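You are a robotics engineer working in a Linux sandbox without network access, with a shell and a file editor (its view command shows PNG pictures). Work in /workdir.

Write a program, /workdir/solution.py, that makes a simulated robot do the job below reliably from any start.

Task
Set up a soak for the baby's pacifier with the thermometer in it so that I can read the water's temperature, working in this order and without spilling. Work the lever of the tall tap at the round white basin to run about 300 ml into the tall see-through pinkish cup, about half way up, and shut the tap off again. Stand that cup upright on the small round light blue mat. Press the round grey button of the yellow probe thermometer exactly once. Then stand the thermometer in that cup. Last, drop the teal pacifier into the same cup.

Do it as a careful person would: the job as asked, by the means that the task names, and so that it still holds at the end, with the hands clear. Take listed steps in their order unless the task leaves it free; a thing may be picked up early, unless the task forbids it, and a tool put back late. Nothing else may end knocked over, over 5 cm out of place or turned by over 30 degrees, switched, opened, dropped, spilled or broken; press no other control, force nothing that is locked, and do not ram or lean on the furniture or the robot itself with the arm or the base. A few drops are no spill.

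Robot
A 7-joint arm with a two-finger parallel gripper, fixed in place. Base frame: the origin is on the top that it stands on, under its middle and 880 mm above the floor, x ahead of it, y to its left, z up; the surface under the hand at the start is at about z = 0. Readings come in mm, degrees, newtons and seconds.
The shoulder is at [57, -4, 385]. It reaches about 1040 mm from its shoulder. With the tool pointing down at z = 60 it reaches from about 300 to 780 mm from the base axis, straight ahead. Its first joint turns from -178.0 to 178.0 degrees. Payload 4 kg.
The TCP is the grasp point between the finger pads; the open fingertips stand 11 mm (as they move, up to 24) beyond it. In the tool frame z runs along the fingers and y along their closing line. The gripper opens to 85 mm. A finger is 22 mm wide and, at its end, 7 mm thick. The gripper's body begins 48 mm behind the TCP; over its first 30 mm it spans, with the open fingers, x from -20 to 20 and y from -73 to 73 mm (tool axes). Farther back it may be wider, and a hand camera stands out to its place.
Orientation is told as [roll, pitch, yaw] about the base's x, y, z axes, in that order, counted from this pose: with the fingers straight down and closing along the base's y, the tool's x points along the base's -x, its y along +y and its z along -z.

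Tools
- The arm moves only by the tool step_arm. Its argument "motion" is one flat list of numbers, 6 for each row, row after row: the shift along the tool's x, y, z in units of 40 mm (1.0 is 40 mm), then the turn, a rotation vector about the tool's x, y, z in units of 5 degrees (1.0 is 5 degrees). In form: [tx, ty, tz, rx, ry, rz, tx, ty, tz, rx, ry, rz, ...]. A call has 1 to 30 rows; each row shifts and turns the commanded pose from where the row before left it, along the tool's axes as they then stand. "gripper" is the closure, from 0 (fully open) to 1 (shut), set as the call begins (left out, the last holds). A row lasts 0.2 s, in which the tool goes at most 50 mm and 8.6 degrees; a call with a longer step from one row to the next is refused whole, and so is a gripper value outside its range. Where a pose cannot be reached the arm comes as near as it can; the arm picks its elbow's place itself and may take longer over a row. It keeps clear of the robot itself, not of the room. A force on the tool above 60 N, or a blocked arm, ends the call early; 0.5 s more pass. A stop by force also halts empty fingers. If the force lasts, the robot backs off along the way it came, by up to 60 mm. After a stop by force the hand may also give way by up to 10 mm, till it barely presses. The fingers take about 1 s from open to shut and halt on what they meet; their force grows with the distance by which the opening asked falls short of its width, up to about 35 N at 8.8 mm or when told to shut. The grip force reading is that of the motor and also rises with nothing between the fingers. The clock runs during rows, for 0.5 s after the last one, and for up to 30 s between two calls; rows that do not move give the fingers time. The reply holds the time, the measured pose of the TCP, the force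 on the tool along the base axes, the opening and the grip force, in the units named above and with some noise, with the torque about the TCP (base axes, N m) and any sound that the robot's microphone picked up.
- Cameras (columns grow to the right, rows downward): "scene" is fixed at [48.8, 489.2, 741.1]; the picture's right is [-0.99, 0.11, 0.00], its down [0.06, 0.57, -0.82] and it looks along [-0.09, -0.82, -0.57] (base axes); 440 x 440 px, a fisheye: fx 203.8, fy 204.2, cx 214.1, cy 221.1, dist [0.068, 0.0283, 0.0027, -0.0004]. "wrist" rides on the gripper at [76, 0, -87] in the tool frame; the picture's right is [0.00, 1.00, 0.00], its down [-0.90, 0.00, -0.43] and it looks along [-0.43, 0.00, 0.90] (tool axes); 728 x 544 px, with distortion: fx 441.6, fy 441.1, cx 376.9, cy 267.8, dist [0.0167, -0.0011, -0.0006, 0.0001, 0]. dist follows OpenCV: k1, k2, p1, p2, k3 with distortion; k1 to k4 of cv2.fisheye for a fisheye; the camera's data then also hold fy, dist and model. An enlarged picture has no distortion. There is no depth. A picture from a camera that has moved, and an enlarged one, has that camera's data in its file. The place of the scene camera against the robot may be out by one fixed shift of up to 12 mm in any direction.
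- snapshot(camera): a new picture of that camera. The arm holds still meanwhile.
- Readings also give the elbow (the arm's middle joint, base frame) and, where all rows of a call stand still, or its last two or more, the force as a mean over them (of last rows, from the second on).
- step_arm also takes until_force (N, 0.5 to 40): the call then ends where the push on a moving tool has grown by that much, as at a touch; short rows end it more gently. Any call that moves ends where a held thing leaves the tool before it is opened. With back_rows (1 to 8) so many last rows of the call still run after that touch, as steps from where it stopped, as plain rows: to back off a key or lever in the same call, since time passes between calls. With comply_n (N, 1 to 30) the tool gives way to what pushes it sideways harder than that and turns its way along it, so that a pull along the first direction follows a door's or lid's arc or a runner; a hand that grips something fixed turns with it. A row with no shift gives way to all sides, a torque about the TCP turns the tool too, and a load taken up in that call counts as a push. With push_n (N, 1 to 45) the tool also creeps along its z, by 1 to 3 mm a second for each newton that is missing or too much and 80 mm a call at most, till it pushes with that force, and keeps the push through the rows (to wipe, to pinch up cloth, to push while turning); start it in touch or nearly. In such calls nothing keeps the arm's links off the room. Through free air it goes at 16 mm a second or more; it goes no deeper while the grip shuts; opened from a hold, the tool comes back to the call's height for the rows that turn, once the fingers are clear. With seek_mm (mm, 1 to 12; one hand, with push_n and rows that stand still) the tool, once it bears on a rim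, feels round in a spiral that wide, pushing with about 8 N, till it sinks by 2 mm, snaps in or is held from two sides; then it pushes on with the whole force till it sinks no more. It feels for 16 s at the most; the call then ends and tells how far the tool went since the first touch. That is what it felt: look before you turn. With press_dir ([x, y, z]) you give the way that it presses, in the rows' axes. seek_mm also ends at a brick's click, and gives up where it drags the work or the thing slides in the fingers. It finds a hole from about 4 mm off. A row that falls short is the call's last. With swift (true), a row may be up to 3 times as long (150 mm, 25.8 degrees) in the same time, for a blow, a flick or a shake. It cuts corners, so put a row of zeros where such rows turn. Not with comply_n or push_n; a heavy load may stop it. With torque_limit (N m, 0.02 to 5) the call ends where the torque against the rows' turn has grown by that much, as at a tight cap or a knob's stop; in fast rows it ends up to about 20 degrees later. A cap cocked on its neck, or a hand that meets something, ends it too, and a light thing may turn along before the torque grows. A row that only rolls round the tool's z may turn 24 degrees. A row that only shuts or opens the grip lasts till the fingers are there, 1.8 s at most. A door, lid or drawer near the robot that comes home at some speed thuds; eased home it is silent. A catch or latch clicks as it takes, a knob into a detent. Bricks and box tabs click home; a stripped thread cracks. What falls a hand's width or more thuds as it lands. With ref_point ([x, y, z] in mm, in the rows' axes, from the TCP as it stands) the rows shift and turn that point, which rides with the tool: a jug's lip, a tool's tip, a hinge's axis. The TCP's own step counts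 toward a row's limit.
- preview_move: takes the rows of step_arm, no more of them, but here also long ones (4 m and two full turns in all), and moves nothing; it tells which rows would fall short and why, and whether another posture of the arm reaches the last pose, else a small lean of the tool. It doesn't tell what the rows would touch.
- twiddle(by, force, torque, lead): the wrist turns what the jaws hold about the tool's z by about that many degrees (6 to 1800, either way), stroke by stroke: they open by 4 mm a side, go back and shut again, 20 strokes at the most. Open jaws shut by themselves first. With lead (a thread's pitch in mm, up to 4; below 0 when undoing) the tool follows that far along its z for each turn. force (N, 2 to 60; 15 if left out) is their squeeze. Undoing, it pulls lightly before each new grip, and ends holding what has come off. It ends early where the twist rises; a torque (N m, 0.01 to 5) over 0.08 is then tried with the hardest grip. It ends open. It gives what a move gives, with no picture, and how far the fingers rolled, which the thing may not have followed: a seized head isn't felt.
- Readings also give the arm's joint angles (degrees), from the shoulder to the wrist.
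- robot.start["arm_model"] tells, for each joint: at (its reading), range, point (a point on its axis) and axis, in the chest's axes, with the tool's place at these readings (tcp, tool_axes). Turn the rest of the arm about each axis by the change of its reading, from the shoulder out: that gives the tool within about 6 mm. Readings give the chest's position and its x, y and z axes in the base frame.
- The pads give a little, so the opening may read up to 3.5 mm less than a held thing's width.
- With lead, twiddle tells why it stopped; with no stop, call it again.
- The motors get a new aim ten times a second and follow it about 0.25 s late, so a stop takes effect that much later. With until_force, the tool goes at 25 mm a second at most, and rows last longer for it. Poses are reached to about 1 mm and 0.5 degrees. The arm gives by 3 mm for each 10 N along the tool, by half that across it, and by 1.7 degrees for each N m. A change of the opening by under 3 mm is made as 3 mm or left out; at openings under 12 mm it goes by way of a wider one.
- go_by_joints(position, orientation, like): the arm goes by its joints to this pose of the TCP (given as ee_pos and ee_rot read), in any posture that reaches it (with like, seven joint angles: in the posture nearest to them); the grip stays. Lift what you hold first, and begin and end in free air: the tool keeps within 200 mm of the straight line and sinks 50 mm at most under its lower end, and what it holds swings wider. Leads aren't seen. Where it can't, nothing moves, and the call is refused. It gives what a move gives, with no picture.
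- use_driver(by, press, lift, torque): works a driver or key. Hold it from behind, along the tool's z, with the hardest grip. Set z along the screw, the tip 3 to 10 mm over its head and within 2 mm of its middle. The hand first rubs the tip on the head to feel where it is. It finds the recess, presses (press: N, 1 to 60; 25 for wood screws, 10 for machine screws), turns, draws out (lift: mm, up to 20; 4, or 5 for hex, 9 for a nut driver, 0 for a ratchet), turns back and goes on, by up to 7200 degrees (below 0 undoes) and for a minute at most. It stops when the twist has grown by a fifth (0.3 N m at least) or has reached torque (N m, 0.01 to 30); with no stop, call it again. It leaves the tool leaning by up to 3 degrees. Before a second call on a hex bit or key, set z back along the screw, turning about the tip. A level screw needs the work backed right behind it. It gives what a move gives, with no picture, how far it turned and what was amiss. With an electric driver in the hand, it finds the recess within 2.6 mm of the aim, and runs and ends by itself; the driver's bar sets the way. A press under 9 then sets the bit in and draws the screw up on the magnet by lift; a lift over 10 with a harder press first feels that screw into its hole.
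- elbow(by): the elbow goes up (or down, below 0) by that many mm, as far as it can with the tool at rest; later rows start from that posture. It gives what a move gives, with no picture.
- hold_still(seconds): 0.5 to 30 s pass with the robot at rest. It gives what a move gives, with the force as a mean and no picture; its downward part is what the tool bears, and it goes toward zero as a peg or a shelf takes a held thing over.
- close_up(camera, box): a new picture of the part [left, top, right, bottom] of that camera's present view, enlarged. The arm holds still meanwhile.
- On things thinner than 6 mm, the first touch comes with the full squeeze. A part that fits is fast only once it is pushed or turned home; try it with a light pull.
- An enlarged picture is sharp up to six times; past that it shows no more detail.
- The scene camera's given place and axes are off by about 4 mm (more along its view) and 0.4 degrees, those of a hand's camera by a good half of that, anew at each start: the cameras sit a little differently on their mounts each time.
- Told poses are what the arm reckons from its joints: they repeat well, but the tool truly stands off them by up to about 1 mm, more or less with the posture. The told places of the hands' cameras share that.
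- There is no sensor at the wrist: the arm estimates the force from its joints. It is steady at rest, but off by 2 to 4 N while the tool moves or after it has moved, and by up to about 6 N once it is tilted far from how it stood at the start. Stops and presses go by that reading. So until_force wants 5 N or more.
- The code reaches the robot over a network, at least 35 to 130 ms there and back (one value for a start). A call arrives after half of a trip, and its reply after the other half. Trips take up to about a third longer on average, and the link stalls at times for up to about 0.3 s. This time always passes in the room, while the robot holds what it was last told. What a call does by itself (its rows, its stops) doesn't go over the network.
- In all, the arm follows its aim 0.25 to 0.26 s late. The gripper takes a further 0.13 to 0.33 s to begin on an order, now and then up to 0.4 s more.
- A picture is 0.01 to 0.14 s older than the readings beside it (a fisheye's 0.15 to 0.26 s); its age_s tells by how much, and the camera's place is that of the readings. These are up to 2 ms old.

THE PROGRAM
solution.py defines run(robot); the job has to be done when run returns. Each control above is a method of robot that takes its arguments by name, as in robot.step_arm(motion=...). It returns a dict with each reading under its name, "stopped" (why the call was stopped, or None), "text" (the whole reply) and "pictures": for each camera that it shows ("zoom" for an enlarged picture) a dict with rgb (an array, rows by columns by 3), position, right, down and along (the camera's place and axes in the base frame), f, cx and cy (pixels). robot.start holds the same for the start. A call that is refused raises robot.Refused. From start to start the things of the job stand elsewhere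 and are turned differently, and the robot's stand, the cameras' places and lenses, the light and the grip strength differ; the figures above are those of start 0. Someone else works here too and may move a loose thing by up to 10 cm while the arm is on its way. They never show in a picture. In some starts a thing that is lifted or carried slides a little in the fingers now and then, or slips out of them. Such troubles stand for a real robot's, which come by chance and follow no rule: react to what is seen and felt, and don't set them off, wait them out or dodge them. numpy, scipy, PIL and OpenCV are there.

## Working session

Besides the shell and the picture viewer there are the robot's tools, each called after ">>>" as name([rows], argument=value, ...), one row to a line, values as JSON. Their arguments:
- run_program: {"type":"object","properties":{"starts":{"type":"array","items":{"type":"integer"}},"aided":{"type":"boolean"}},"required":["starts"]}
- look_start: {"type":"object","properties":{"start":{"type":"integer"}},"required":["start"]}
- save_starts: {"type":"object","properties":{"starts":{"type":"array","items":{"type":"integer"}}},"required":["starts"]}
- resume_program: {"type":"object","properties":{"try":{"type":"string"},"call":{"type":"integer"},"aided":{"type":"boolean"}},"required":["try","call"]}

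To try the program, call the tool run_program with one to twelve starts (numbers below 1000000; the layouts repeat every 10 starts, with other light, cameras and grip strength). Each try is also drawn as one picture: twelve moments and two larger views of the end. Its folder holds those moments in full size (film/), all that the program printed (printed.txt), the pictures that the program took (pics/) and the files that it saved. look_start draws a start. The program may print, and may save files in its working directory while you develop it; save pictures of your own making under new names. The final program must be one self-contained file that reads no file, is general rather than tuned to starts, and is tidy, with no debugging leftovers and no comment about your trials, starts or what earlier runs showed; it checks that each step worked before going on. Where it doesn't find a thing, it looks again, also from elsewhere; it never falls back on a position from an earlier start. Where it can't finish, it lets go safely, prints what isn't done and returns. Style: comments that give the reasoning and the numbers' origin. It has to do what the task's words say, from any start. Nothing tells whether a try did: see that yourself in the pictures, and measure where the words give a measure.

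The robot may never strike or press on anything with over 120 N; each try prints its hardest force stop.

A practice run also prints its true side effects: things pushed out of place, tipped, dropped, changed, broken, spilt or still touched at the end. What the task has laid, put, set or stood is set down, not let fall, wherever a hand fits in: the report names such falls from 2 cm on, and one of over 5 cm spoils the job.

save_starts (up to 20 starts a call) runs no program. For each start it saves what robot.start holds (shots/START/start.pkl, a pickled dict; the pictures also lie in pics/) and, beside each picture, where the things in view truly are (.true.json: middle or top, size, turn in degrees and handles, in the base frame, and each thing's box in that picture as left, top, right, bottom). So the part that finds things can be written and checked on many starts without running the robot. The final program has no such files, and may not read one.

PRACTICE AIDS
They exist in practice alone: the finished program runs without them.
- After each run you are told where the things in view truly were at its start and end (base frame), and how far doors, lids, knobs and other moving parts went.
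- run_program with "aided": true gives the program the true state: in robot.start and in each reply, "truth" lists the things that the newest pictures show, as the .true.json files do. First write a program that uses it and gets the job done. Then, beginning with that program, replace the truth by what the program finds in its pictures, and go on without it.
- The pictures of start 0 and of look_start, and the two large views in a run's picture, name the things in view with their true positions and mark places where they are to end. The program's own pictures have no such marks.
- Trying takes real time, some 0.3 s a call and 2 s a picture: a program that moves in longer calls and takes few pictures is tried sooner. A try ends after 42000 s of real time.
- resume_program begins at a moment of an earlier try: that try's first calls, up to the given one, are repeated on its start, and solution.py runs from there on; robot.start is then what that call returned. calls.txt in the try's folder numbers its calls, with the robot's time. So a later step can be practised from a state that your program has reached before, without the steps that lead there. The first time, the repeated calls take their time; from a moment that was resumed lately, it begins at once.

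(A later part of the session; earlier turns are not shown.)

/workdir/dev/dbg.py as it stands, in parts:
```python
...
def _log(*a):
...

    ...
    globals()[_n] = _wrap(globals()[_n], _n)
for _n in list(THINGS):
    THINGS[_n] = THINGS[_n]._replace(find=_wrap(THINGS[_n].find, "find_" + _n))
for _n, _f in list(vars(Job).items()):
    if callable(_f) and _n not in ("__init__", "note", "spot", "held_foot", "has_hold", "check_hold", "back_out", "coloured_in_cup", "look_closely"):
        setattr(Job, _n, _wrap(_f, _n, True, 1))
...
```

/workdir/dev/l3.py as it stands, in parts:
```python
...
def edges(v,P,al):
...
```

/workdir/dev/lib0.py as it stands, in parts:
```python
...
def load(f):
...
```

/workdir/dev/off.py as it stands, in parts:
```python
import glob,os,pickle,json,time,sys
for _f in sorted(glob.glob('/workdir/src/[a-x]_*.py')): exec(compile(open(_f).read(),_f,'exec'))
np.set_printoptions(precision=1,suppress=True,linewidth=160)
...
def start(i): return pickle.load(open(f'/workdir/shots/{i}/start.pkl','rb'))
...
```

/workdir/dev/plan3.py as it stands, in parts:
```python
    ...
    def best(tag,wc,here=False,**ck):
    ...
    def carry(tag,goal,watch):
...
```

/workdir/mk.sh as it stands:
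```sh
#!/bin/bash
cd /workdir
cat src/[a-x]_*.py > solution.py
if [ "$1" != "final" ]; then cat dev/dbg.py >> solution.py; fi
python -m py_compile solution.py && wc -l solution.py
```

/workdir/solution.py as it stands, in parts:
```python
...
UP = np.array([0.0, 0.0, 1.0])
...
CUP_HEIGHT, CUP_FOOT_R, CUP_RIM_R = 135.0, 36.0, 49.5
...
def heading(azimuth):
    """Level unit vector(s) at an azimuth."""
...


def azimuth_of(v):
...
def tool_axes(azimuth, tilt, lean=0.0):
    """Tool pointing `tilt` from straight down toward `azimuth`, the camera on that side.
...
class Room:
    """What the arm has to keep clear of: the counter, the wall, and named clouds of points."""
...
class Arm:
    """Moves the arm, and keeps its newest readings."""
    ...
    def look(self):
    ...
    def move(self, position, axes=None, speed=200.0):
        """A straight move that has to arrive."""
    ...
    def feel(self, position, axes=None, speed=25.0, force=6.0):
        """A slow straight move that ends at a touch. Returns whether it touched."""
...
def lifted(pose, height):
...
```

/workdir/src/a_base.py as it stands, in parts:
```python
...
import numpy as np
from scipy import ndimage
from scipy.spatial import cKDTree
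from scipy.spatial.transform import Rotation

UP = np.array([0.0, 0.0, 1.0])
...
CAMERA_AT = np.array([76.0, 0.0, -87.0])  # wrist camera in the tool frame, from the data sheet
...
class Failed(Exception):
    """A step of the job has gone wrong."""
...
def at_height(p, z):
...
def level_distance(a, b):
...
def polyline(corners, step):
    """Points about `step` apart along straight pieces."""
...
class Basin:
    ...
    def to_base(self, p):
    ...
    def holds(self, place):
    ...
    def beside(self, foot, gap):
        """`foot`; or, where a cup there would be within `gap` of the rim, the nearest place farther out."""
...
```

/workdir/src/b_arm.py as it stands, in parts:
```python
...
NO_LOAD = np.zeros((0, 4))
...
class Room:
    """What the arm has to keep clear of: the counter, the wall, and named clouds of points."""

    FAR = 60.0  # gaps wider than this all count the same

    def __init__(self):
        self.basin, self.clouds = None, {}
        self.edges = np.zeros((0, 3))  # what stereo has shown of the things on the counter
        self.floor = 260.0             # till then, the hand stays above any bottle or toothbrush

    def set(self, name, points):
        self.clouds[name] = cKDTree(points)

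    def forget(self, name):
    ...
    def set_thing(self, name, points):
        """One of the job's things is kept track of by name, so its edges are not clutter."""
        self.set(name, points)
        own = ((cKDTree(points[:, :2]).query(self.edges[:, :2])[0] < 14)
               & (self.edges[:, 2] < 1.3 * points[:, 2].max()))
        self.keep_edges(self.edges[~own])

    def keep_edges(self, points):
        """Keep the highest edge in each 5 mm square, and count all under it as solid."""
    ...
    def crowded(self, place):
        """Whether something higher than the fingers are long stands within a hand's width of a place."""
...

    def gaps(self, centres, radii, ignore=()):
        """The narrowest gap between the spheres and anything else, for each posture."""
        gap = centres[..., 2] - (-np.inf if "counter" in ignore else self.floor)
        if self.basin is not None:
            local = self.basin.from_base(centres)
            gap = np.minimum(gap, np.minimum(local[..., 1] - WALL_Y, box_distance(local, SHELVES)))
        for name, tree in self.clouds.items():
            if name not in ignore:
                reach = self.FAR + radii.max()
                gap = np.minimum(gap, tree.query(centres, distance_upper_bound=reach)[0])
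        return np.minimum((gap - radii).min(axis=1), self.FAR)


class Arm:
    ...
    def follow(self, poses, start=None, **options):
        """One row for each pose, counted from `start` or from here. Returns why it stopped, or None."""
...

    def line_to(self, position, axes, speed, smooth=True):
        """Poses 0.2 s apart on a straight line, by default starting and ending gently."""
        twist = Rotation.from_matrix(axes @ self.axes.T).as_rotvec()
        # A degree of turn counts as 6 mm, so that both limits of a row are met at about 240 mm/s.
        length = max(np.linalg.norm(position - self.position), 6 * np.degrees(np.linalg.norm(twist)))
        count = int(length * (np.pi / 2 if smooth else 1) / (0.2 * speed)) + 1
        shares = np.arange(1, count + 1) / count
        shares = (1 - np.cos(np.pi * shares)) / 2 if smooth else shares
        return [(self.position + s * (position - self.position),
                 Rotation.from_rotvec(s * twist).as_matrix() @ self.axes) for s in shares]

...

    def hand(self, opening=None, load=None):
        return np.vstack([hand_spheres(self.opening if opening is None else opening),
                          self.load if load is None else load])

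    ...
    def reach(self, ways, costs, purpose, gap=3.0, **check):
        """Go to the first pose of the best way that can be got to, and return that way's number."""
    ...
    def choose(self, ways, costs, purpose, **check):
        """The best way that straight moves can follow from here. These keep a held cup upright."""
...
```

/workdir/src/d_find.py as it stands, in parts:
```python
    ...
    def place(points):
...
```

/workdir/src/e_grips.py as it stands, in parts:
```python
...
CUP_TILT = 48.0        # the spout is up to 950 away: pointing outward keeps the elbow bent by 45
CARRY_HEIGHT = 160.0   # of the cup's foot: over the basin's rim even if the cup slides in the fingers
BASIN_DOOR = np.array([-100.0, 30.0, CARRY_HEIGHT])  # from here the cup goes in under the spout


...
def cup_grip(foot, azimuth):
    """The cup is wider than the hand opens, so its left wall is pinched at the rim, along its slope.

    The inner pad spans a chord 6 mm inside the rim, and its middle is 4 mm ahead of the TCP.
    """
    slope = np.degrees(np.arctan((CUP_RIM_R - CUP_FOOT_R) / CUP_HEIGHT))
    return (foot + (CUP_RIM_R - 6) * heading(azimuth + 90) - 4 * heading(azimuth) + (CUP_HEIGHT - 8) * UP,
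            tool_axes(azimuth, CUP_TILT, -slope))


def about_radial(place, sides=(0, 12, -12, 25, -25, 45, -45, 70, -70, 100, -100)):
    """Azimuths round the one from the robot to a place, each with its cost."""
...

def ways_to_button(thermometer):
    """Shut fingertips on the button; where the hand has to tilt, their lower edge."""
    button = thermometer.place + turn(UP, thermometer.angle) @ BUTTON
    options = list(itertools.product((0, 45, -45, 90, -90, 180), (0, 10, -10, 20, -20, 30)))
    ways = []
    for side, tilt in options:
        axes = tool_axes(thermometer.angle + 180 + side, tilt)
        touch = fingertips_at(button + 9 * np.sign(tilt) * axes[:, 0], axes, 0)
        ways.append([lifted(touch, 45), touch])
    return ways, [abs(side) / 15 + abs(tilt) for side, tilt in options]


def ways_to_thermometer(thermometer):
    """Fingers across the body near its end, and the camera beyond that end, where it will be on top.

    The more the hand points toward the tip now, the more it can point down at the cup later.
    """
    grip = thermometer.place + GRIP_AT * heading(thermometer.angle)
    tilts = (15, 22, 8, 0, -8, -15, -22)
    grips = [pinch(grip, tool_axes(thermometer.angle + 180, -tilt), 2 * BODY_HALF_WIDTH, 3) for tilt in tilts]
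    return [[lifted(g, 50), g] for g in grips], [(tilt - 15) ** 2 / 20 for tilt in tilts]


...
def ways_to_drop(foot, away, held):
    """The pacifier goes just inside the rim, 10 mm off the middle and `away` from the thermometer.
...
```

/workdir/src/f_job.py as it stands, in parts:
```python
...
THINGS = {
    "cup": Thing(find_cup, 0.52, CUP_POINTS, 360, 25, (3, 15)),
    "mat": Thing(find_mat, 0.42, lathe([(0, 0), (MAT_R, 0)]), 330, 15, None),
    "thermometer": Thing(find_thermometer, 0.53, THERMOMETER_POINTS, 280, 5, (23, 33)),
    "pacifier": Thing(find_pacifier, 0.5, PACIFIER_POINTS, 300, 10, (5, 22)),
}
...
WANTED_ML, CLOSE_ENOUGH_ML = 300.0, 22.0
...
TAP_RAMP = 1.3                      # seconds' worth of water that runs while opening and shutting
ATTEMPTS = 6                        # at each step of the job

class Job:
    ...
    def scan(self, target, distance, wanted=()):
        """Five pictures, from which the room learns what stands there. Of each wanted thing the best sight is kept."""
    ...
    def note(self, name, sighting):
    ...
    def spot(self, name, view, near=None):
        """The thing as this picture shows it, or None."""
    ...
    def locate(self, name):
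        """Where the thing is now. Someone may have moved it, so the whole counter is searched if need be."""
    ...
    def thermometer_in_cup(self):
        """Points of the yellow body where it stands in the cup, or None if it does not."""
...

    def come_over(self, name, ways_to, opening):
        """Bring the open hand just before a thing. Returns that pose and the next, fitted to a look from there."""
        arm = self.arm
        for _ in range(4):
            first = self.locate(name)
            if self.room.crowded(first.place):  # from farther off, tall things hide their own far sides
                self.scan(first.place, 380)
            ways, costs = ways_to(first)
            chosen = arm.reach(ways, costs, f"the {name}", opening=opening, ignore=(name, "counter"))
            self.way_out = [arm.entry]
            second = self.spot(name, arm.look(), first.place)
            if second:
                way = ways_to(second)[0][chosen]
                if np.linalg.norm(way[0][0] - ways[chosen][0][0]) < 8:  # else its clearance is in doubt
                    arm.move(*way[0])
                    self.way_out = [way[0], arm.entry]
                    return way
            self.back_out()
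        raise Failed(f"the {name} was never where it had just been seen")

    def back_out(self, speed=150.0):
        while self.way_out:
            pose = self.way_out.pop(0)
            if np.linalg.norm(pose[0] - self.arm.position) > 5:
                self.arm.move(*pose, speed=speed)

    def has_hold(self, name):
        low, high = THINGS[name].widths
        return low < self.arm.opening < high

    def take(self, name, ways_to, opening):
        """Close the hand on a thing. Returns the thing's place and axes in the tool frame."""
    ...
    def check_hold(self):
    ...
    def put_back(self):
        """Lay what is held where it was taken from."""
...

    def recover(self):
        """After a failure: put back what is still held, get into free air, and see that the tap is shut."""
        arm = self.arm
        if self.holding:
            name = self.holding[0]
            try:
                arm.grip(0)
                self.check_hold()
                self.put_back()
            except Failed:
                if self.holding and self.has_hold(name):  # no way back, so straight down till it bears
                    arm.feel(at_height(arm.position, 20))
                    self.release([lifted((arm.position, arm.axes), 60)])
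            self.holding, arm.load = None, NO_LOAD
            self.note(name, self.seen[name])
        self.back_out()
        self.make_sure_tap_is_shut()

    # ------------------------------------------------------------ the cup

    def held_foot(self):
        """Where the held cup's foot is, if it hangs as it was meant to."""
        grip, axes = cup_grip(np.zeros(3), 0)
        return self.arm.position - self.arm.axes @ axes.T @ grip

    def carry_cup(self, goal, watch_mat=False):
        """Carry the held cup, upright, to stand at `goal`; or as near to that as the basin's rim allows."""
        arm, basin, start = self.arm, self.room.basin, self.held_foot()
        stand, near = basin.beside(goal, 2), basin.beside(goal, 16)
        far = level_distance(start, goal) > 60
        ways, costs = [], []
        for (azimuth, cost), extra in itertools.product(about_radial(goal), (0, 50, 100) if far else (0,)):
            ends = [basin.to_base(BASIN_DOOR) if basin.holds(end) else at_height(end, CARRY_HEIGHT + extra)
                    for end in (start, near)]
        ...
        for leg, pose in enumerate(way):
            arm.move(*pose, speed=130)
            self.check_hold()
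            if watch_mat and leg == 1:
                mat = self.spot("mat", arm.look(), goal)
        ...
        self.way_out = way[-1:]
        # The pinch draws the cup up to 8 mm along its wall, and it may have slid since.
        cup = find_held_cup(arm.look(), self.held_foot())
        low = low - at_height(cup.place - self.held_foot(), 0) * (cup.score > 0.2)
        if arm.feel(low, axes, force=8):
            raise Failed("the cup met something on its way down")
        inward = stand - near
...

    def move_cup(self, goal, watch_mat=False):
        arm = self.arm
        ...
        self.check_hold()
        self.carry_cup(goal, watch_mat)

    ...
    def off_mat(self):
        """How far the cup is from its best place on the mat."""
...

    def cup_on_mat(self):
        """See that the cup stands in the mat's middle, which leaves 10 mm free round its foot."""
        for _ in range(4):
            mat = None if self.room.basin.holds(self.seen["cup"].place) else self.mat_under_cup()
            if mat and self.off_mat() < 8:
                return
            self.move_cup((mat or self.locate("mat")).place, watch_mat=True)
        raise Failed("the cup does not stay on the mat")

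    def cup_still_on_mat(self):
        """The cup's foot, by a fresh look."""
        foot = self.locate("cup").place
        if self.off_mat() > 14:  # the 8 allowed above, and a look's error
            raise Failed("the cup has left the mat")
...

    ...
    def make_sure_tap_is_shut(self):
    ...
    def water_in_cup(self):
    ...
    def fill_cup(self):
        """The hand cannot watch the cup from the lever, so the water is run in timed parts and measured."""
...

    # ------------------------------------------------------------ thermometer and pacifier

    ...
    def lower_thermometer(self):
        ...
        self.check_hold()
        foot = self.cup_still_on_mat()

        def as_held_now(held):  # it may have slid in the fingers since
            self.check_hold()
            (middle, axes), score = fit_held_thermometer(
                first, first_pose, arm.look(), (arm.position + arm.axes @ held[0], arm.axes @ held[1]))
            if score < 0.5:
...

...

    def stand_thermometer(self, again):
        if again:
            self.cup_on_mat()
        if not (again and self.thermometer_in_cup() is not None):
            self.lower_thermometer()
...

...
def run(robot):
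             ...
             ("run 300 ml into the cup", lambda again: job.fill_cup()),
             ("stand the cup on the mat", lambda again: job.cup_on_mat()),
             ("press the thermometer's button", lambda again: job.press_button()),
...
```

View /tmp/m.png

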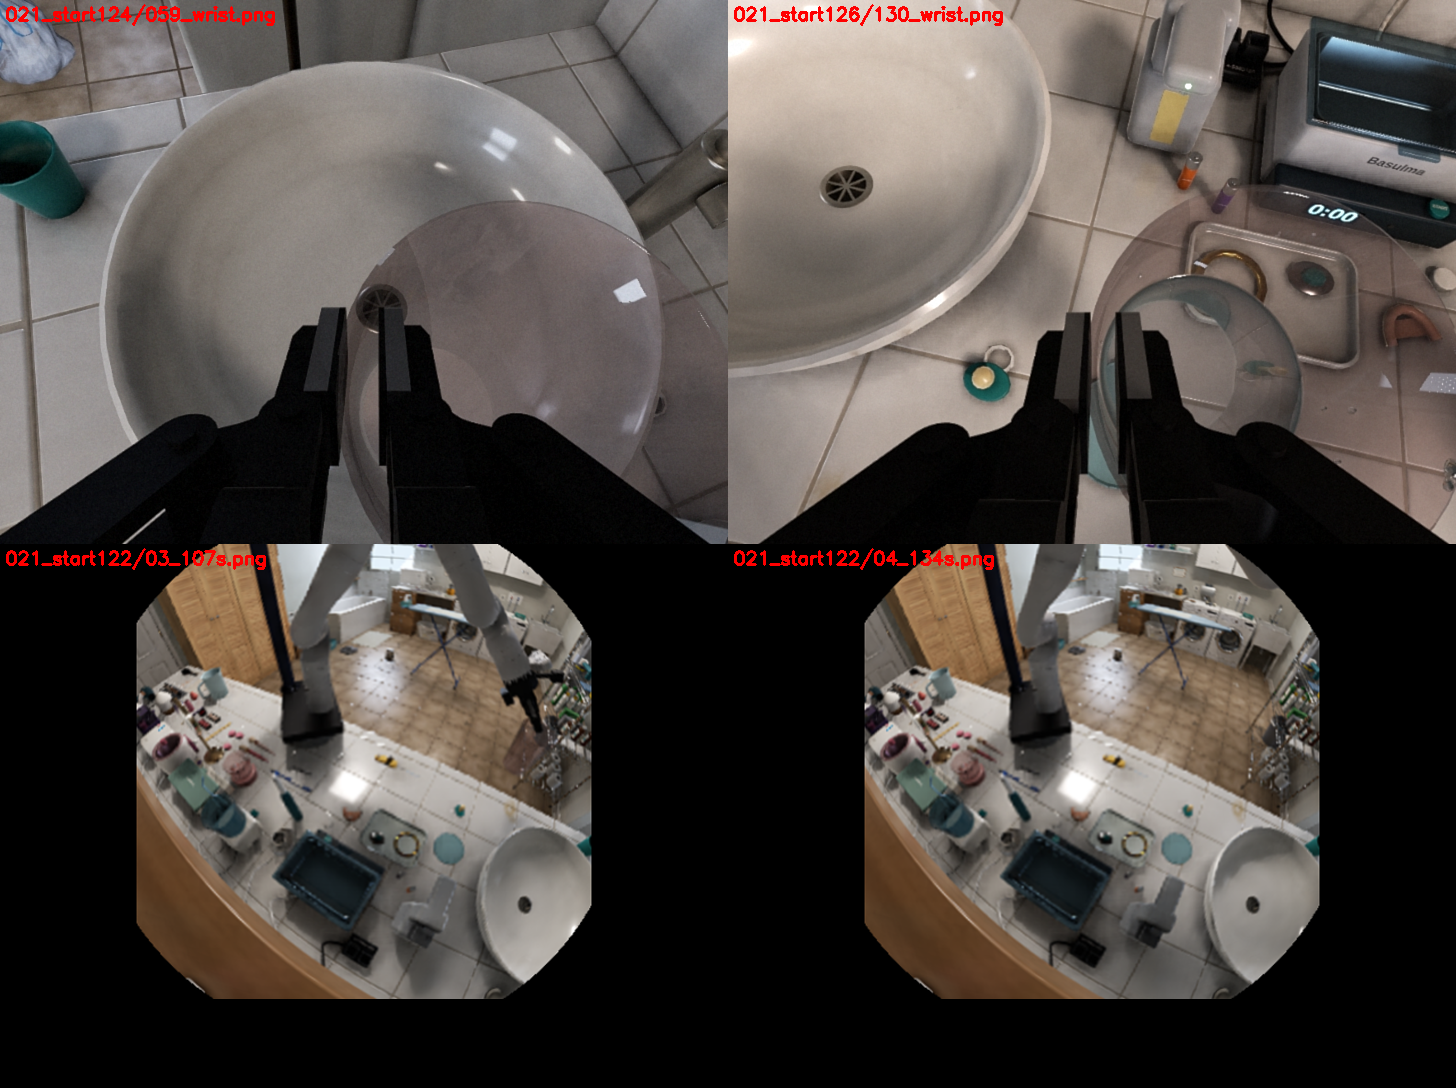

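```bash
cd /workdir && cat > dev/x1.py <<'EOF'

import pickle
def _exp(robot):
    st=dict(pickle.load(open('/workdir/shots/2/start.pkl','rb'))); st.update({k:v for k,v in robot.start.items() if k not in('chest axes','chest position')})
    robot.start=st
    arm=Arm(robot,Room())
    foot=np.array([546,-446.2,0.]); az=azimuth_of(foot)
    TILT,D=10,20
    slope=5.7
    def grip(foot,az): return (foot+(CUP_RIM_R-4.5)*heading(az+90)+(CUP_HEIGHT-D)*UP, tool_axes(az,TILT,-slope))
    g=grip(foot,az)
    arm.move(*lifted(g,87)); arm.feel(*g,force=8); arm.grip(0)
    arm.move(*lifted(g,25),speed=60)
    arm.look()
    arm.move(*lifted(g,160),speed=130)
    arm.move(g[0]+160*UP+np.array([-111,-273,0]),speed=130)
    arm.look()
    for k in range(3):
        arm.move(g[0]+160*UP+np.array([-30,-60,0]),speed=130)
        arm.move(g[0]+160*UP+np.array([-111,-273,0]),speed=130)
        arm.look()
_run=_exp
EOF
ls shots | head -30; ./mk.sh && cat dev/x1.py >> solution.py
```

```text
0
1
10
11
12
13
14
15
16
17
18
19
2
3
4
5
6
7
8
9
1767 solution.py
```

>>> resume_program(try="021_start122", call=42)

```text
start 122: the program crashed; ended at 108 s after 7 calls; force stops 0; side effects: clear cup tipped; picture: runs/022_start122/film.png
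truly, at the start (base frame, mm): measuring cup middle [548.0, -447.0, 68.0], turned -134.0 degrees; drip mat middle [325.0, -572.0, 2.0], turned 3.0 degrees; probe thermometer start button middle [222.0, -217.0, 16.0], slid to -0.0 (shut 0.0, open 2.0); probe thermometer middle [273.0, -269.0, 7.0], turned -46.0 degrees; pacifier middle [401.0, -471.0, 17.0], turned -112.0 degrees; worn toothbrush head middle [-72.0, -369.0, 186.0], turned 135.0 degrees; toothpaste tube lid middle [-39.0, -686.0, 483.0], turned to -0.0 degrees (shut 0.0, open 150.0); toothpaste tube middle [-40.0, -687.0, 558.0], turned 144.0 degrees; lens solution bottle middle [-196.0, -531.0, 546.0], turned 153.0 degrees; ultrasonic cleaner lid middle [-10.0, -576.0, 106.0], turned to -0.0 degrees (shut 0.0, open 105.0); ultrasonic cleaner start button middle [6.0, -475.0, 53.0], slid to -0.0 (shut 0.0, open 3.0); electric toothbrush middle [-74.0, -371.0, 83.0], turned 135.0 degrees; dental retainer middle [81.0, -403.0, 5.0], turned 155.0 degrees; silver brooch middle [134.0, -488.0, 11.0], turned 135.0 degrees; battery cover middle [140.0, -730.0, 162.0], turned to -0.0 degrees (shut 0.0, open 120.0); retainer tablet middle [11.0, -414.0, 5.0], turned -135.0 degrees
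truly, at the end (base frame, mm): measuring cup middle [626.0, -511.0, 42.0], turned -120.0 degrees; drip mat middle [325.0, -572.0, 2.0], turned 3.0 degrees; probe thermometer middle [273.0, -269.0, 7.0], turned -46.0 degrees; pacifier middle [401.0, -471.0, 17.0], turned -112.0 degrees; gold bangle middle [209.0, -527.0, 9.0], turned 135.0 degrees; rinse cup middle [799.0, -756.0, 35.0], turned -135.0 degrees; rechargeable battery middle [177.0, -643.0, 25.0], turned 135.0 degrees; jewelry dish middle [180.0, -498.0, 7.0], turned 135.0 degrees; battery cover middle [140.0, -730.0, 162.0], turned to -0.0 degrees (shut 0.0, open 120.0); battery middle [163.0, -601.0, 25.0], turned 135.0 degrees; automatic soap dispenser middle [174.0, -696.0, 85.0], turned 135.0 degrees
truly, parts that move: probe thermometer start button slides from 0 (shut) to 2 (open) mm: -0 at the start, -0 to -0 on the way, -0 at the end; toothpaste tube lid turns from 0 (shut) to 150 (open) degrees: -0 at the start, -0 to -0 on the way, -0 at the end; ultrasonic cleaner lid turns from 0 (shut) to 105 (open) degrees: -0 at the start, -0 to -0 on the way, -0 at the end; ultrasonic cleaner start button slides from 0 (shut) to 3 (open) mm: -0 at the start, -0 to -0 on the way, -0 at the end; battery cover turns from 0 (shut) to 120 (open) degrees: -0 at the start, -0 to -0 on the way, -0 at the end; counter tap turns from 0 (shut) to 45 (open) degrees: 0 at the start, 0 to 0 on the way, 0 at the end
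Traceback (most recent call last):
  File "solution.py", line 1763, in run
    _run(_Proxy(robot))
    ~~~~^^^^^^^^^^^^^^^
  File "solution.py", line 1783, in _exp
    arm.move(g[0]+160*UP+np.array([-111,-273,0]),speed=130)
    ~~~~~~~~^^^^^^^^^^^^^^^^^^^^^^^^^^^^^^^^^^^^^^^^^^^^^^^
  File "solution.py", line 368, in move
    raise Failed(f"the arm did not get to {np.round(position)} ({stopped or 'out of reach'})")
<run_path>.Failed: the arm did not get to [ 463. -684.  275.] (stopped in row 10: the held thing left the tool; the commanded pose is now the measured one)
```

```bash
cd /workdir && cat runs/022_start122/log.txt | cut -c1-200 | head -12
```

```text
[  1   95.5]    step 9  p [ 573.9 -411.8  203. ] w 38.4 F [-0.1 -0.3  1.5]  
[  2   99.7]    step 18 {'until_force': 8} p [ 575.1 -410.8  114.3] w 38.4 F [0.1 0.  1.3]  
[  3  101.3]    step 2 {'gripper': 1.0} p [ 575.  -410.8  114.2] w 6.8 F [-0.3  0.1  1.8]  
[  4  102.7]    step 4  p [ 574.2 -411.7  140.1] w 6.8 F [-0.1  0.  -0.8]  
[  5  102.7]    snap
[  6  105.3]    step 9  p [ 573.9 -411.8  275.3] w 6.8 F [ 0.2  1.3 -0.1]  
[  7  107.7]    step 18  p [ 519.9 -545.3  273.5] w 0.0 F [-0.5  0.5  0.9]  stopped in row 10: the held thing left the tool; the commanded pose is now the measured one heard: thud
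[  7  107.7] Traceback (most recent call last):
  File "solution.py", line 1763, in run
    _run(_Proxy(robot))
    ~~~~^^^^^^^^^^^^^^^
  File "solution.py", line 1783, in _exp
```

```bash
cd /workdir && cp -r src /tmp/src_021 && python - <<'EOF'
import re
def sub(f,a,b,n=1):
    s=open(f).read(); assert s.count(a)>=1,(f,a); assert n!=1 or s.count(a)==1,(f,a,s.count(a)); open(f,'w').write(s.replace(a,b))
A,B,E,F='src/a_base.py','src/b_arm.py','src/e_grips.py','src/f_job.py'
sub(A,"from scipy import ndimage\n","from scipy import ndimage\nfrom scipy.interpolate import interp1d\n")
sub(A,"import Rotation\n","import Rotation, Slerp\n")
# room
sub(B,"""    FAR = 60.0  # gaps wider than this all count the same
""","""    FAR = 60.0  # gaps wider than this all count the same
    LOW = 42.0  # false matches on flat things reach about this high
""")
sub(B,"(self.edges[:, 2] < 1.3 * points[:, 2].max()))\n        self.keep_edges(self.edges[~own])\n",
"""(self.edges[:, 2] < max(1.3 * points[:, 2].max(), self.LOW)))
        self.keep_edges(self.edges[~own])

    def forget_low_edges(self, place):
        self.keep_edges(self.edges[(level_distance(self.edges, place) > 120) | (self.edges[:, 2] > self.LOW)])
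""")
sub(B,"""    def gaps(self, centres, radii, ignore=()):
        \"\"\"The narrowest""","""    def highest_near(self, places, radius):
        \"\"\"For each place, the top of what stands within `radius`. The tap is passed under, not over.\"\"\"
        points = np.vstack([tree.data for name, tree in self.clouds.items() if name not in ("tap", "lever")])
        return np.array([points[level_distance(points, p) < radius, 2].max(initial=0) for p in places])

    def hides(self, place, eyes, ignore):
        \"\"\"For each eye, whether something reaches into its view of the 25 mm round a place.\"\"\"
        shares = np.linspace(0.3, 0.8, 10)
        return self.gaps(place + shares[:, None] * (eyes[:, None] - place), 5 + 25 * (1 - shares), ignore) < 0

    def gaps(self, centres, radii, ignore=()):
        \"\"\"The narrowest""")
s=open(B).read()
i=s.index("    def line_to("); j=s.index("    def hand(self, opening=None")
s=s[:i]+'''    def steps_along(self, way, speed, smooth):
        """Poses 0.2 s apart on straight lines through a way's poses; if `smooth`, slow at start and end."""
        points = np.array([self.position] + [p for p, _ in way])
        turns = Rotation.from_matrix([self.axes] + [axes for _, axes in way])
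        # A degree of turn counts as 6 mm, so that both limits of a row are met at about 240 mm/s.
        lengths = np.maximum(np.linalg.norm(np.diff(points, axis=0), axis=1),
                             6 * np.degrees((turns[1:] * turns[:-1].inv()).magnitude()))
        marks = np.r_[0, np.cumsum(np.maximum(lengths, 0.01))]
        count = int(marks[-1] * (np.pi / 2 if smooth else 1) / (0.2 * speed)) + 1
        shares = np.arange(1, count + 1) / count
        steps = marks[-1] * ((1 - np.cos(np.pi * shares)) / 2 if smooth else shares)
        return list(zip(interp1d(marks, points, axis=0)(steps), Slerp(marks, turns)(steps).as_matrix()))

    def glide(self, way, speed):
        """A move through a way's poses that has to arrive."""
        stopped = self.follow(self.steps_along(way, speed, smooth=True))
        if stopped or np.linalg.norm(self.position - way[-1][0]) > 12:
            raise Failed(f"the arm did not get to {np.round(way[-1][0])} ({stopped or 'out of reach'})")

    def move(self, position, axes=None, speed=200.0):
        self.glide([(position, self.axes if axes is None else axes)], speed)

    def feel(self, position, axes=None, speed=25.0, force=6.0):
        """A slow straight move that ends at a touch. Returns whether it touched."""
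        poses = self.steps_along([(position, self.axes if axes is None else axes)], speed, smooth=False)
        return self.follow(poses, until_force=force) is not None

'''+s[j:]
open(B,'w').write(s)
# grips
sub(E,"""CARRY_HEIGHT = 160.0   # of the cup's foot: over the basin's rim even if the cup slides in the fingers
BASIN_DOOR = np.array([-100.0, 30.0, CARRY_HEIGHT])  # from here the cup goes in under the spout
""","""CARRY_GAP = 40.0       # under the cup's foot; the cup can slide down by 25 and still be held
BASIN_DOOR = np.array([-55.0, -15.0, 0.0])  # from here the cup goes in under the spout
""")
sub(E,"its middle is 4 mm ahead of the TCP.","its middle is 2 mm ahead of the TCP.")
sub(E,"- 4 * heading(azimuth) + (CUP_HEIGHT - 8) * UP","- 2 * heading(azimuth) + (CUP_HEIGHT - 12) * UP")
sub(E,"def ways_to_button(",'''def ways_to_carry(start, facing, goal, room):
    """The cup goes just over whatever stands on its way, so that it has not far to fall if it slips.

    The hand turns evenly from the azimuth it is `facing`. The last pose is 25 mm above the goal.
    """
    basin, feet = room.basin, np.zeros((0, 3))
    if level_distance(start, goal) > 60:
        door = [basin.to_base(BASIN_DOOR)] if basin.holds(start) != basin.holds(goal) else []
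        feet = polyline([start, *door, goal], 30)
        feet[:, 2] = room.highest_near(feet, CUP_RIM_R + 30) + CARRY_GAP
    ways, costs = [], []
    for (azimuth, cost), extra in itertools.product(about_radial(goal), (0, 40, 80)):
        azimuths = np.linspace(facing, facing + (azimuth - facing + 180) % 360 - 180, len(feet))
        way = [cup_grip(foot + (0 if basin.holds(foot) else extra) * UP, a) for foot, a in zip(feet, azimuths)]
        ways.append(way + [cup_grip(goal + 25 * UP, azimuth)])
        costs.append(cost + extra / 8)
    return ways, costs


def ways_to_button(''')
sub(E,"tilts = (15, 22, 8, 0, -8, -15, -22)","tilts = (15, 22, 8, 0, 30, -8, -15, -22)")
# job
sub(F,'CUP_POINTS, 360, 25, (3, 15))','CUP_POINTS, 360, 25, (3, 18))')
s=open(F).read()
i=s.index("    def come_over("); j=s.index("    def back_out(")
s=s[:i]+'''    def come_over(self, name, ways_to, opening):
        """Bring the open hand just before a thing. Returns that pose and the next, fitted to a look from there."""
        arm, room, before = self.arm, self.room, None
        check = dict(opening=opening, ignore=(name, "counter"))
        for _ in range(4):
            first = self.locate(name)
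            if room.crowded(first.place):  # from farther off, tall things hide their own far sides
                self.scan(first.place, 380)
            ways, costs = ways_to(first)
            eyes = np.array([p + axes @ CAMERA_AT for (p, axes), _ in ways])
            costs = costs + 10 * room.hides(first.place, eyes, check["ignore"])
            try:
                chosen = arm.reach(ways, costs, f"the {name}", **check)
            except NoWay:  # low edges may be false, and the fingers feel their way down to that height
                room.forget_low_edges(first.place)
                chosen = arm.reach(ways, costs, f"the {name}", **check)
            self.way_out = [arm.entry]
            # A thing that does not show from here, but twice from farther off in one place, is just hidden.
            stayed = before is not None and level_distance(first.place, before.place) < 4
            second = self.spot(name, arm.look(), first.place) or (first if stayed else None)
            if second:
                way = ways_to(second)[0][chosen]
                if np.linalg.norm(way[0][0] - ways[chosen][0][0]) < 8:  # else its clearance is in doubt
                    arm.move(*way[0])
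                    self.way_out = [way[0], arm.entry]
                    return way
            self.back_out()
            before = first
        raise Failed(f"the {name} was never where it had just been seen")

'''+s[j:]
i=s.index("    def recover("); j=s.index("    # ------------------------------------------------------------ the cup")
s=s[:i]+'''    def recover(self):
        """After a failure: put back what is still held, get into free air, and see that the tap is shut."""
        arm = self.arm
        if self.holding:
            name = self.holding[0]
            try:
                arm.grip(0)
                self.check_hold()
                self.put_back()
            except Failed:
                under = self.held_foot() if name == "cup" else arm.position
                self.seen[name] = self.seen[name]._replace(place=at_height(under, self.seen[name].place[2]))
                if self.holding and self.has_hold(name):  # no way back, so straight down till it bears
                    arm.feel(at_height(arm.position, 20))
                    arm.grip(self.holding[2])
                # Straight up, till the fingers are well above the rim of a cup that stands under them.
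                self.way_out = [(at_height(arm.position, max(arm.position[2], 210)), arm.axes)]
            self.holding, arm.load = None, NO_LOAD
            self.note(name, self.seen[name])
        self.back_out()
        self.make_sure_tap_is_shut()

'''+s[j:]
i=s.index("    def carry_cup("); j=s.index("        # The pinch draws the cup")
s=s[:i]+'''    def carry_cup(self, goal):
        """Carry the held cup, upright, to stand at `goal`; or as near to that as the basin's rim allows."""
        arm, basin = self.arm, self.room.basin
        stand, near = basin.beside(goal, 2), basin.beside(goal, 16)
        ways, costs = ways_to_carry(self.held_foot(), azimuth_of(arm.axes[:, 2]), near, self.room)
        *way, (low, axes) = arm.choose(ways, costs, "carry the cup")
        if way:
            arm.glide(way, speed=150)
            self.check_hold()
        self.way_out = way[-1:]
'''+s[j:]
open(F,'w').write(s)
sub(F,"def move_cup(self, goal, watch_mat=False):","def move_cup(self, goal):")
sub(F,"self.carry_cup(goal, watch_mat)","self.carry_cup(goal)")
sub(F,'''    def cup_on_mat(self):
        """See that the cup stands in the mat's middle, which leaves 10 mm free round its foot."""
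''','''    def cup_on_mat(self, within):
        """See that the cup stands `within` so much of the mat's middle."""
''')
sub(F,"if mat and self.off_mat() < 8:","if mat and self.off_mat() < within:")
sub(F,".place, watch_mat=True)",".place)")
sub(F,"if self.off_mat() > 14:  # the 8 allowed above, and a look's error","if self.off_mat() > STILL_ON_MAT:")
sub(F,"            self.cup_on_mat()\n","            self.cup_on_mat(STILL_ON_MAT)\n",2)
sub(F,"ATTEMPTS = 6 ","ON_MAT, STILL_ON_MAT = 8.0, 14.0    # the mat is 10 wider than the cup's foot; a look may be 5 off\nATTEMPTS = 6 ")
sub(F,"    # ------------------------------------------------------------ thermometer and pacifier",'''    def stand_cup(self, again):
        # A cup that has slipped in the basin may have lost water.
        if again and self.room.basin.holds(self.locate("cup").place):
            if self.water_in_cup() < WANTED_ML - 2 * CLOSE_ENOUGH_ML:
                self.fill_cup()
        self.cup_on_mat(ON_MAT)

    # ------------------------------------------------------------ thermometer and pacifier''')
sub(F,"lambda again: job.cup_on_mat())","job.stand_cup)")
sub(F,'''        arm = self.arm
        # The fingertips stay above the shield''','''        arm, body = self.arm, self.thermometer_in_cup()
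        if body is None:
            raise Failed("the thermometer is no longer seen in the cup")
        away = azimuth_of(self.seen["cup"].place - body.mean(axis=0))
        # The fingertips stay above the shield''')
sub(F,'''        foot = self.cup_still_on_mat()
        body = self.thermometer_in_cup()
        if body is None:
            raise Failed("the thermometer is no longer seen in the cup")
        ways, costs = ways_to_drop(foot, azimuth_of(foot - body.mean(axis=0)), held)
''','''        ways, costs = ways_to_drop(self.cup_still_on_mat(), away, held)
''')
EOF
cat dev/plan3.py; grep -n "azimuth_of(arm.axes" src/*.py
```

```text
exec(open('/workdir/dev/off.py').read())
E=pickle.load(open('/workdir/dev/E.pkl','rb'))
for i in E:
    if len(sys.argv)>1 and str(i) not in sys.argv[1:]: continue
    job=Job(FR(i)); room,arm=job.room,job.arm; b=true_basin(i); room.set_basin(b); room.floor=0
    for e in E[i][0]: room.add_edges(e)
    S=dict(zip(('thermometer','pacifier','cup','mat'),(Sighting(*s) for s in E[i][1:])))
    for n in S: job.note(n,S[n])
    out=[]
    def best(tag,wc,here=False,**ck):
        ways,costs=wc
        qi=(np.tile(arm.joints,(len(ways),1)),np.arange(len(ways))) if here else arm.postures_for(ways,arm.shortlist(ways,costs,**ck))
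        R=arm.rank(*qi,ways,costs,**ck)
        if not R: out.append(tag+' NONE'); return None
        k,q=R[0]; P,_=arm.trace(q[None],[ways[k]]); g=arm.gaps(P[0],**ck).min()
        out.append('%s #%d c%.0f g%.0f e%.0f-%.0f'%(tag,k,costs[k],g,P[0,:,3].min(),P[0,:,3].max())); arm.joints=P[0,-1]; return ways[k]
    def carry(tag,goal,watch):
        w=best(tag,ways_to_cup(job.seen['cup']),opening=38,ignore=('cup',))
        if not w: return
        p,ax=w[-1]; th=job.seen['cup']; pts=(th.place+CUP_POINTS-p)@ax; pts=pts[np.unique(np.round(pts/16),axis=0,return_index=True)[1]]
        arm.load=np.c_[pts,np.full(len(pts),5.)]; room.forget('cup'); arm.opening=10
        arm.position,arm.axes=p+25*UP+b.beside(th.place,16)-th.place,ax; arm.joints=arm.model.solve(arm.joints[None],arm.position,ax,8)[0][0]
        def choose(ways,costs,purpose): best('carry',(ways,costs),True); raise StopIteration
        arm.choose=choose
        try: job.carry_cup(goal,watch)
        except StopIteration: pass
        arm.load=NO_LOAD; job.note('cup',Sighting(b.beside(goal,2),1))
    sp=at_height(b.to_base(SPOUT),12); carry('cup',sp,False)
    best('lever',ways_to_lever(Sighting(b.to_base(LEVER_PIVOT+[0,-3,0]),1),b),opening=42,ignore=('lever',))
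    foot=S['mat'].place; carry('cupB',foot,True); carry('cupM',foot,False); foot=job.seen['cup'].place
    best('button',ways_to_button(S['thermometer']),opening=52,ignore=('thermometer','counter'))
    w=best('thermo',ways_to_thermometer(S['thermometer']),opening=52,ignore=('thermometer','counter'))
    if w:
        p,ax=w[-1]; th=S['thermometer']; held=ax.T@(th.place-p),ax.T@turn(UP,th.angle); room.forget('thermometer')
        w=best('into',ways_into_cup(foot,held),opening=52,load=NO_LOAD)
        if w: p,ax=w[2]; pts=p+(held[0]+THERMOMETER_POINTS@held[1].T)@ax.T; room.set('thermometer',pts); away=azimuth_of(foot-pts.mean(0))
    w=best('paci',ways_to_pacifier(S['pacifier'],13),opening=32,ignore=('pacifier','counter'))
    if w:
        p,ax=w[-1]; th=S['pacifier']; held=ax.T@(th.place-p),ax.T@turn(UP,th.angle); room.forget('pacifier')
        best('drop',ways_to_drop(foot,away,held),opening=32,load=NO_LOAD)
    print(i,' | '.join(out))
src/f_job.py:275:        ways, costs = ways_to_carry(self.held_foot(), azimuth_of(arm.axes[:, 2]), near, self.room)
```

```bash
cd /workdir && cat > dev/ed.py <<'EOF'
A,B,C,D,E,F=['/workdir/src/'+n+'.py' for n in ('a_base','b_arm','c_view','d_find','e_grips','f_job')]
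def sub(f,a,b,n=1):
    s=open(f).read(); assert s.count(a)==n,(f,a,s.count(a)); open(f,'w').write(s.replace(a,b))
def between(f,a,b,new):
    s=open(f).read(); i=s.index(a); j=s.index(b,i) if b else len(s); open(f,'w').write(s[:i]+new+s[j:])
EOF
python - <<'EOF'
exec(open('/workdir/dev/ed.py').read())
between(F,"    def held_foot(","    def carry_cup(",'''    def held_cup(self):
        """The held cup's foot if it hangs as it was meant to, and the azimuth of the grip."""
        grip, axes = cup_grip(np.zeros(3), 0)
        turned = self.arm.axes @ axes.T
        return self.arm.position - turned @ grip, azimuth_of(turned[:, 0])

''')
sub(F,"ways_to_carry(self.held_foot(), azimuth_of(arm.axes[:, 2]), near, self.room)","ways_to_carry(*self.held_cup(), near, self.room)")
sub(F,'under = self.held_foot() if','under = self.held_cup()[0] if')
sub(F,'''        cup = find_held_cup(arm.look(), self.held_foot())
        low = low - at_height(cup.place - self.held_foot(), 0) * (cup.score > 0.2)
''','''        meant = self.held_cup()[0]
        cup = find_held_cup(arm.look(), meant)
        low = low - at_height(cup.place - meant, 0) * (cup.score > 0.2)
''')
sub('dev/dbg.py','"held_foot"','"held_cup"')
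sub('dev/dbg.py','for _n in list(THINGS):','''_fh = find_held_cup
def find_held_cup(view, foot):
    r = _fh(view, foot); _log("  held offset", r.place - foot); return r
for _n in list(THINGS):''')
sub('dev/plan3.py',"def choose(ways,costs,purpose): best('carry',(ways,costs),True); raise StopIteration","def choose(ways,costs,purpose):\n            w=best('carry',(ways,costs),True); out.append(' '.join('%.0f'%(p[2]-123) for p,_ in w or [])); raise StopIteration")
sub('dev/plan3.py',"job.carry_cup(goal,watch)","job.carry_cup(goal)")
sub('dev/plan3.py',"carry('cupM',foot,False); ","")
EOF
time python dev/plan3.py
```

```text
10 cup #6 c6 g60 e71-72 | carry #0 c0 g20 e52-76 | 40 40 151 151 151 151 151 151 151 97 76 68 68 64 68 76 37 | lever #0 c0 g14 e54-78 | cupB #0 c0 g24 e52-53 | carry #0 c0 g19 e53-127 | 76 68 64 68 68 86 119 151 151 151 151 151 151 44 44 44 29 | button #0 c0 g60 e139-140 | thermo #0 c0 g60 e127-128 | into #8 c3 g18 e124-132 | paci #1185 c12 g23 e102-108 | drop #15 c7 g17 e126-128
1 cup #0 c0 g60 e123-124 | carry #0 c0 g19 e80-124 | 40 40 151 151 151 151 151 151 151 97 76 68 68 64 68 76 37 | lever #0 c0 g14 e78-96 | cupB #0 c0 g24 e80-80 | carry #12 c3 g19 e80-128 | 76 68 64 68 68 97 151 151 151 151 151 151 60 29 | button #24 c6 g60 e121-121 | thermo #0 c0 g60 e118-119 | into #10 c6 g18 e120-123 | paci #1697 c6 g24 e104-105 | drop #50 c1 g18 e95-101
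2 cup #0 c0 g60 e110-110 | carry #0 c0 g19 e41-110 | 40 40 40 151 151 151 151 151 151 151 102 76 68 68 64 68 76 37 | lever #0 c0 g14 e38-67 | cupB #0 c0 g24 e40-41 | carry #0 c0 g18 e41-117 | 76 68 64 68 68 97 151 151 151 151 151 151 151 29 | button #0 c0 g23 e139-140 | thermo #3 c11 g17 e138-139 | into #0 c0 g15 e120-133 | paci #1220 c3 g26 e88-90 | drop #75 c7 g18 e73-79
3 cup #1 c2 g60 e115-115 | carry #0 c0 g19 e66-115 | 53 53 151 151 151 151 151 151 151 102 76 68 68 64 68 76 37 | lever #0 c0 g14 e70-90 | cupB #0 c0 g24 e65-66 | carry #0 c0 g14 e66-124 | 76 68 64 68 68 86 132 151 151 151 151 151 151 29 | button #0 c0 g20 e122-122 | thermo #0 c0 g17 e106-107 | into #4 c2 g18 e125-133 | paci #1007 c5 g10 e14-16 | drop #75 c7 g18 e71-77
14 cup #0 c0 g60 e89-90 | carry #0 c0 g18 e53-90 | 40 151 151 151 151 151 151 119 86 72 68 68 64 68 76 37 | lever #0 c0 g14 e54-78 | cupB #0 c0 g24 e52-53 | carry #12 c3 g19 e53-132 | 76 68 64 68 68 86 132 151 151 151 151 151 151 40 40 44 44 44 44 44 29 | button #0 c0 g29 e132-132 | thermo #0 c0 g27 e131-131 | into #10 c6 g18 e128-131 | paci #1582 c9 g16 e32-40 | drop #70 c10 g18 e120-126
5 cup #0 c0 g60 e132-133 | carry #0 c0 g19 e50-133 | 40 40 40 40 40 40 151 151 151 151 151 151 132 86 68 68 64 68 76 37 | lever #0 c0 g14 e57-80 | cupB #0 c0 g24 e49-50 | carry #0 c0 g18 e50-117 | 76 68 64 68 68 102 151 151 151 151 151 151 29 | button #0 c0 g25 e135-135 | thermo #0 c0 g21 e119-120 | into #0 c0 g18 e122-132 | paci #861 c4 g26 e107-109 | drop #80 c4 g17 e59-65
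6 cup #0 c0 g60 e115-116 | carry #0 c0 g19 e80-116 | 40 40 151 151 151 151 151 151 125 86 72 68 68 64 68 76 37 | lever #0 c0 g14 e78-96 | cupB #0 c0 g24 e80-80 | carry #18 c6 g19 e80-121 | 76 68 64 68 68 86 132 151 151 151 151 151 151 74 54 44 29 | button #12 c3 g32 e135-135 | thermo #0 c0 g47 e135-136 | into #10 c6 g18 e129-131 | paci #1157 c7 g15 e93-95 | drop #0 c0 g15 e120-126
17 cup #6 c6 g60 e66-66 | carry #0 c0 g19 e49-72 | 40 40 40 151 151 151 151 151 151 151 97 76 68 68 64 68 76 37 | lever #0 c0 g14 e57-80 | cupB #0 c0 g24 e49-50 | carry #6 c2 g15 e50-111 | 76 68 64 68 68 97 151 151 151 151 151 151 29 | button #12 c3 g25 e116-117 | thermo #0 c0 g12 e99-100 | into #0 c0 g18 e119-129 | paci #1707 c6 g12 e41-45 | drop #75 c7 g18 e63-70
8 cup #2 c2 g60 e136-137 | carry #0 c0 g19 e80-137 | 40 40 40 44 44 161 161 161 161 161 151 114 80 68 68 64 68 76 37 | lever #0 c0 g14 e78-96 | cupB #1 c2 g25 e82-82 | carry #0 c0 g15 e82-113 | 76 68 64 68 68 72 86 119 151 151 151 151 151 151 29 | button #1 c10 g27 e137-137 | thermo #5 c26 g14 e136-137 | into #0 c0 g10 e116-129 | paci #1300 c5 g27 e111-115 | drop #85 c1 g18 e84-89
9 cup #6 c6 g60 e80-81 | carry #0 c0 g19 e52-83 | 40 40 40 151 151 151 151 151 151 151 102 76 68 68 64 68 76 37 | lever #0 c0 g14 e54-78 | cupB #0 c0 g24 e52-53 | carry #3 c2 g17 e53-120 | 76 68 64 68 68 97 151 151 151 151 151 151 29 | button #0 c0 g60 e136-136 | thermo #0 c0 g60 e127-128 | into #0 c0 g18 e120-130 | paci #1292 c4 g14 e16-24 | drop #0 c0 g18 e71-77
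real	5m52.509s
user	4m59.915s
sys	0m2.728s
```

```bash
cd /workdir && ./mk.sh
```

```text
1818 solution.py
```

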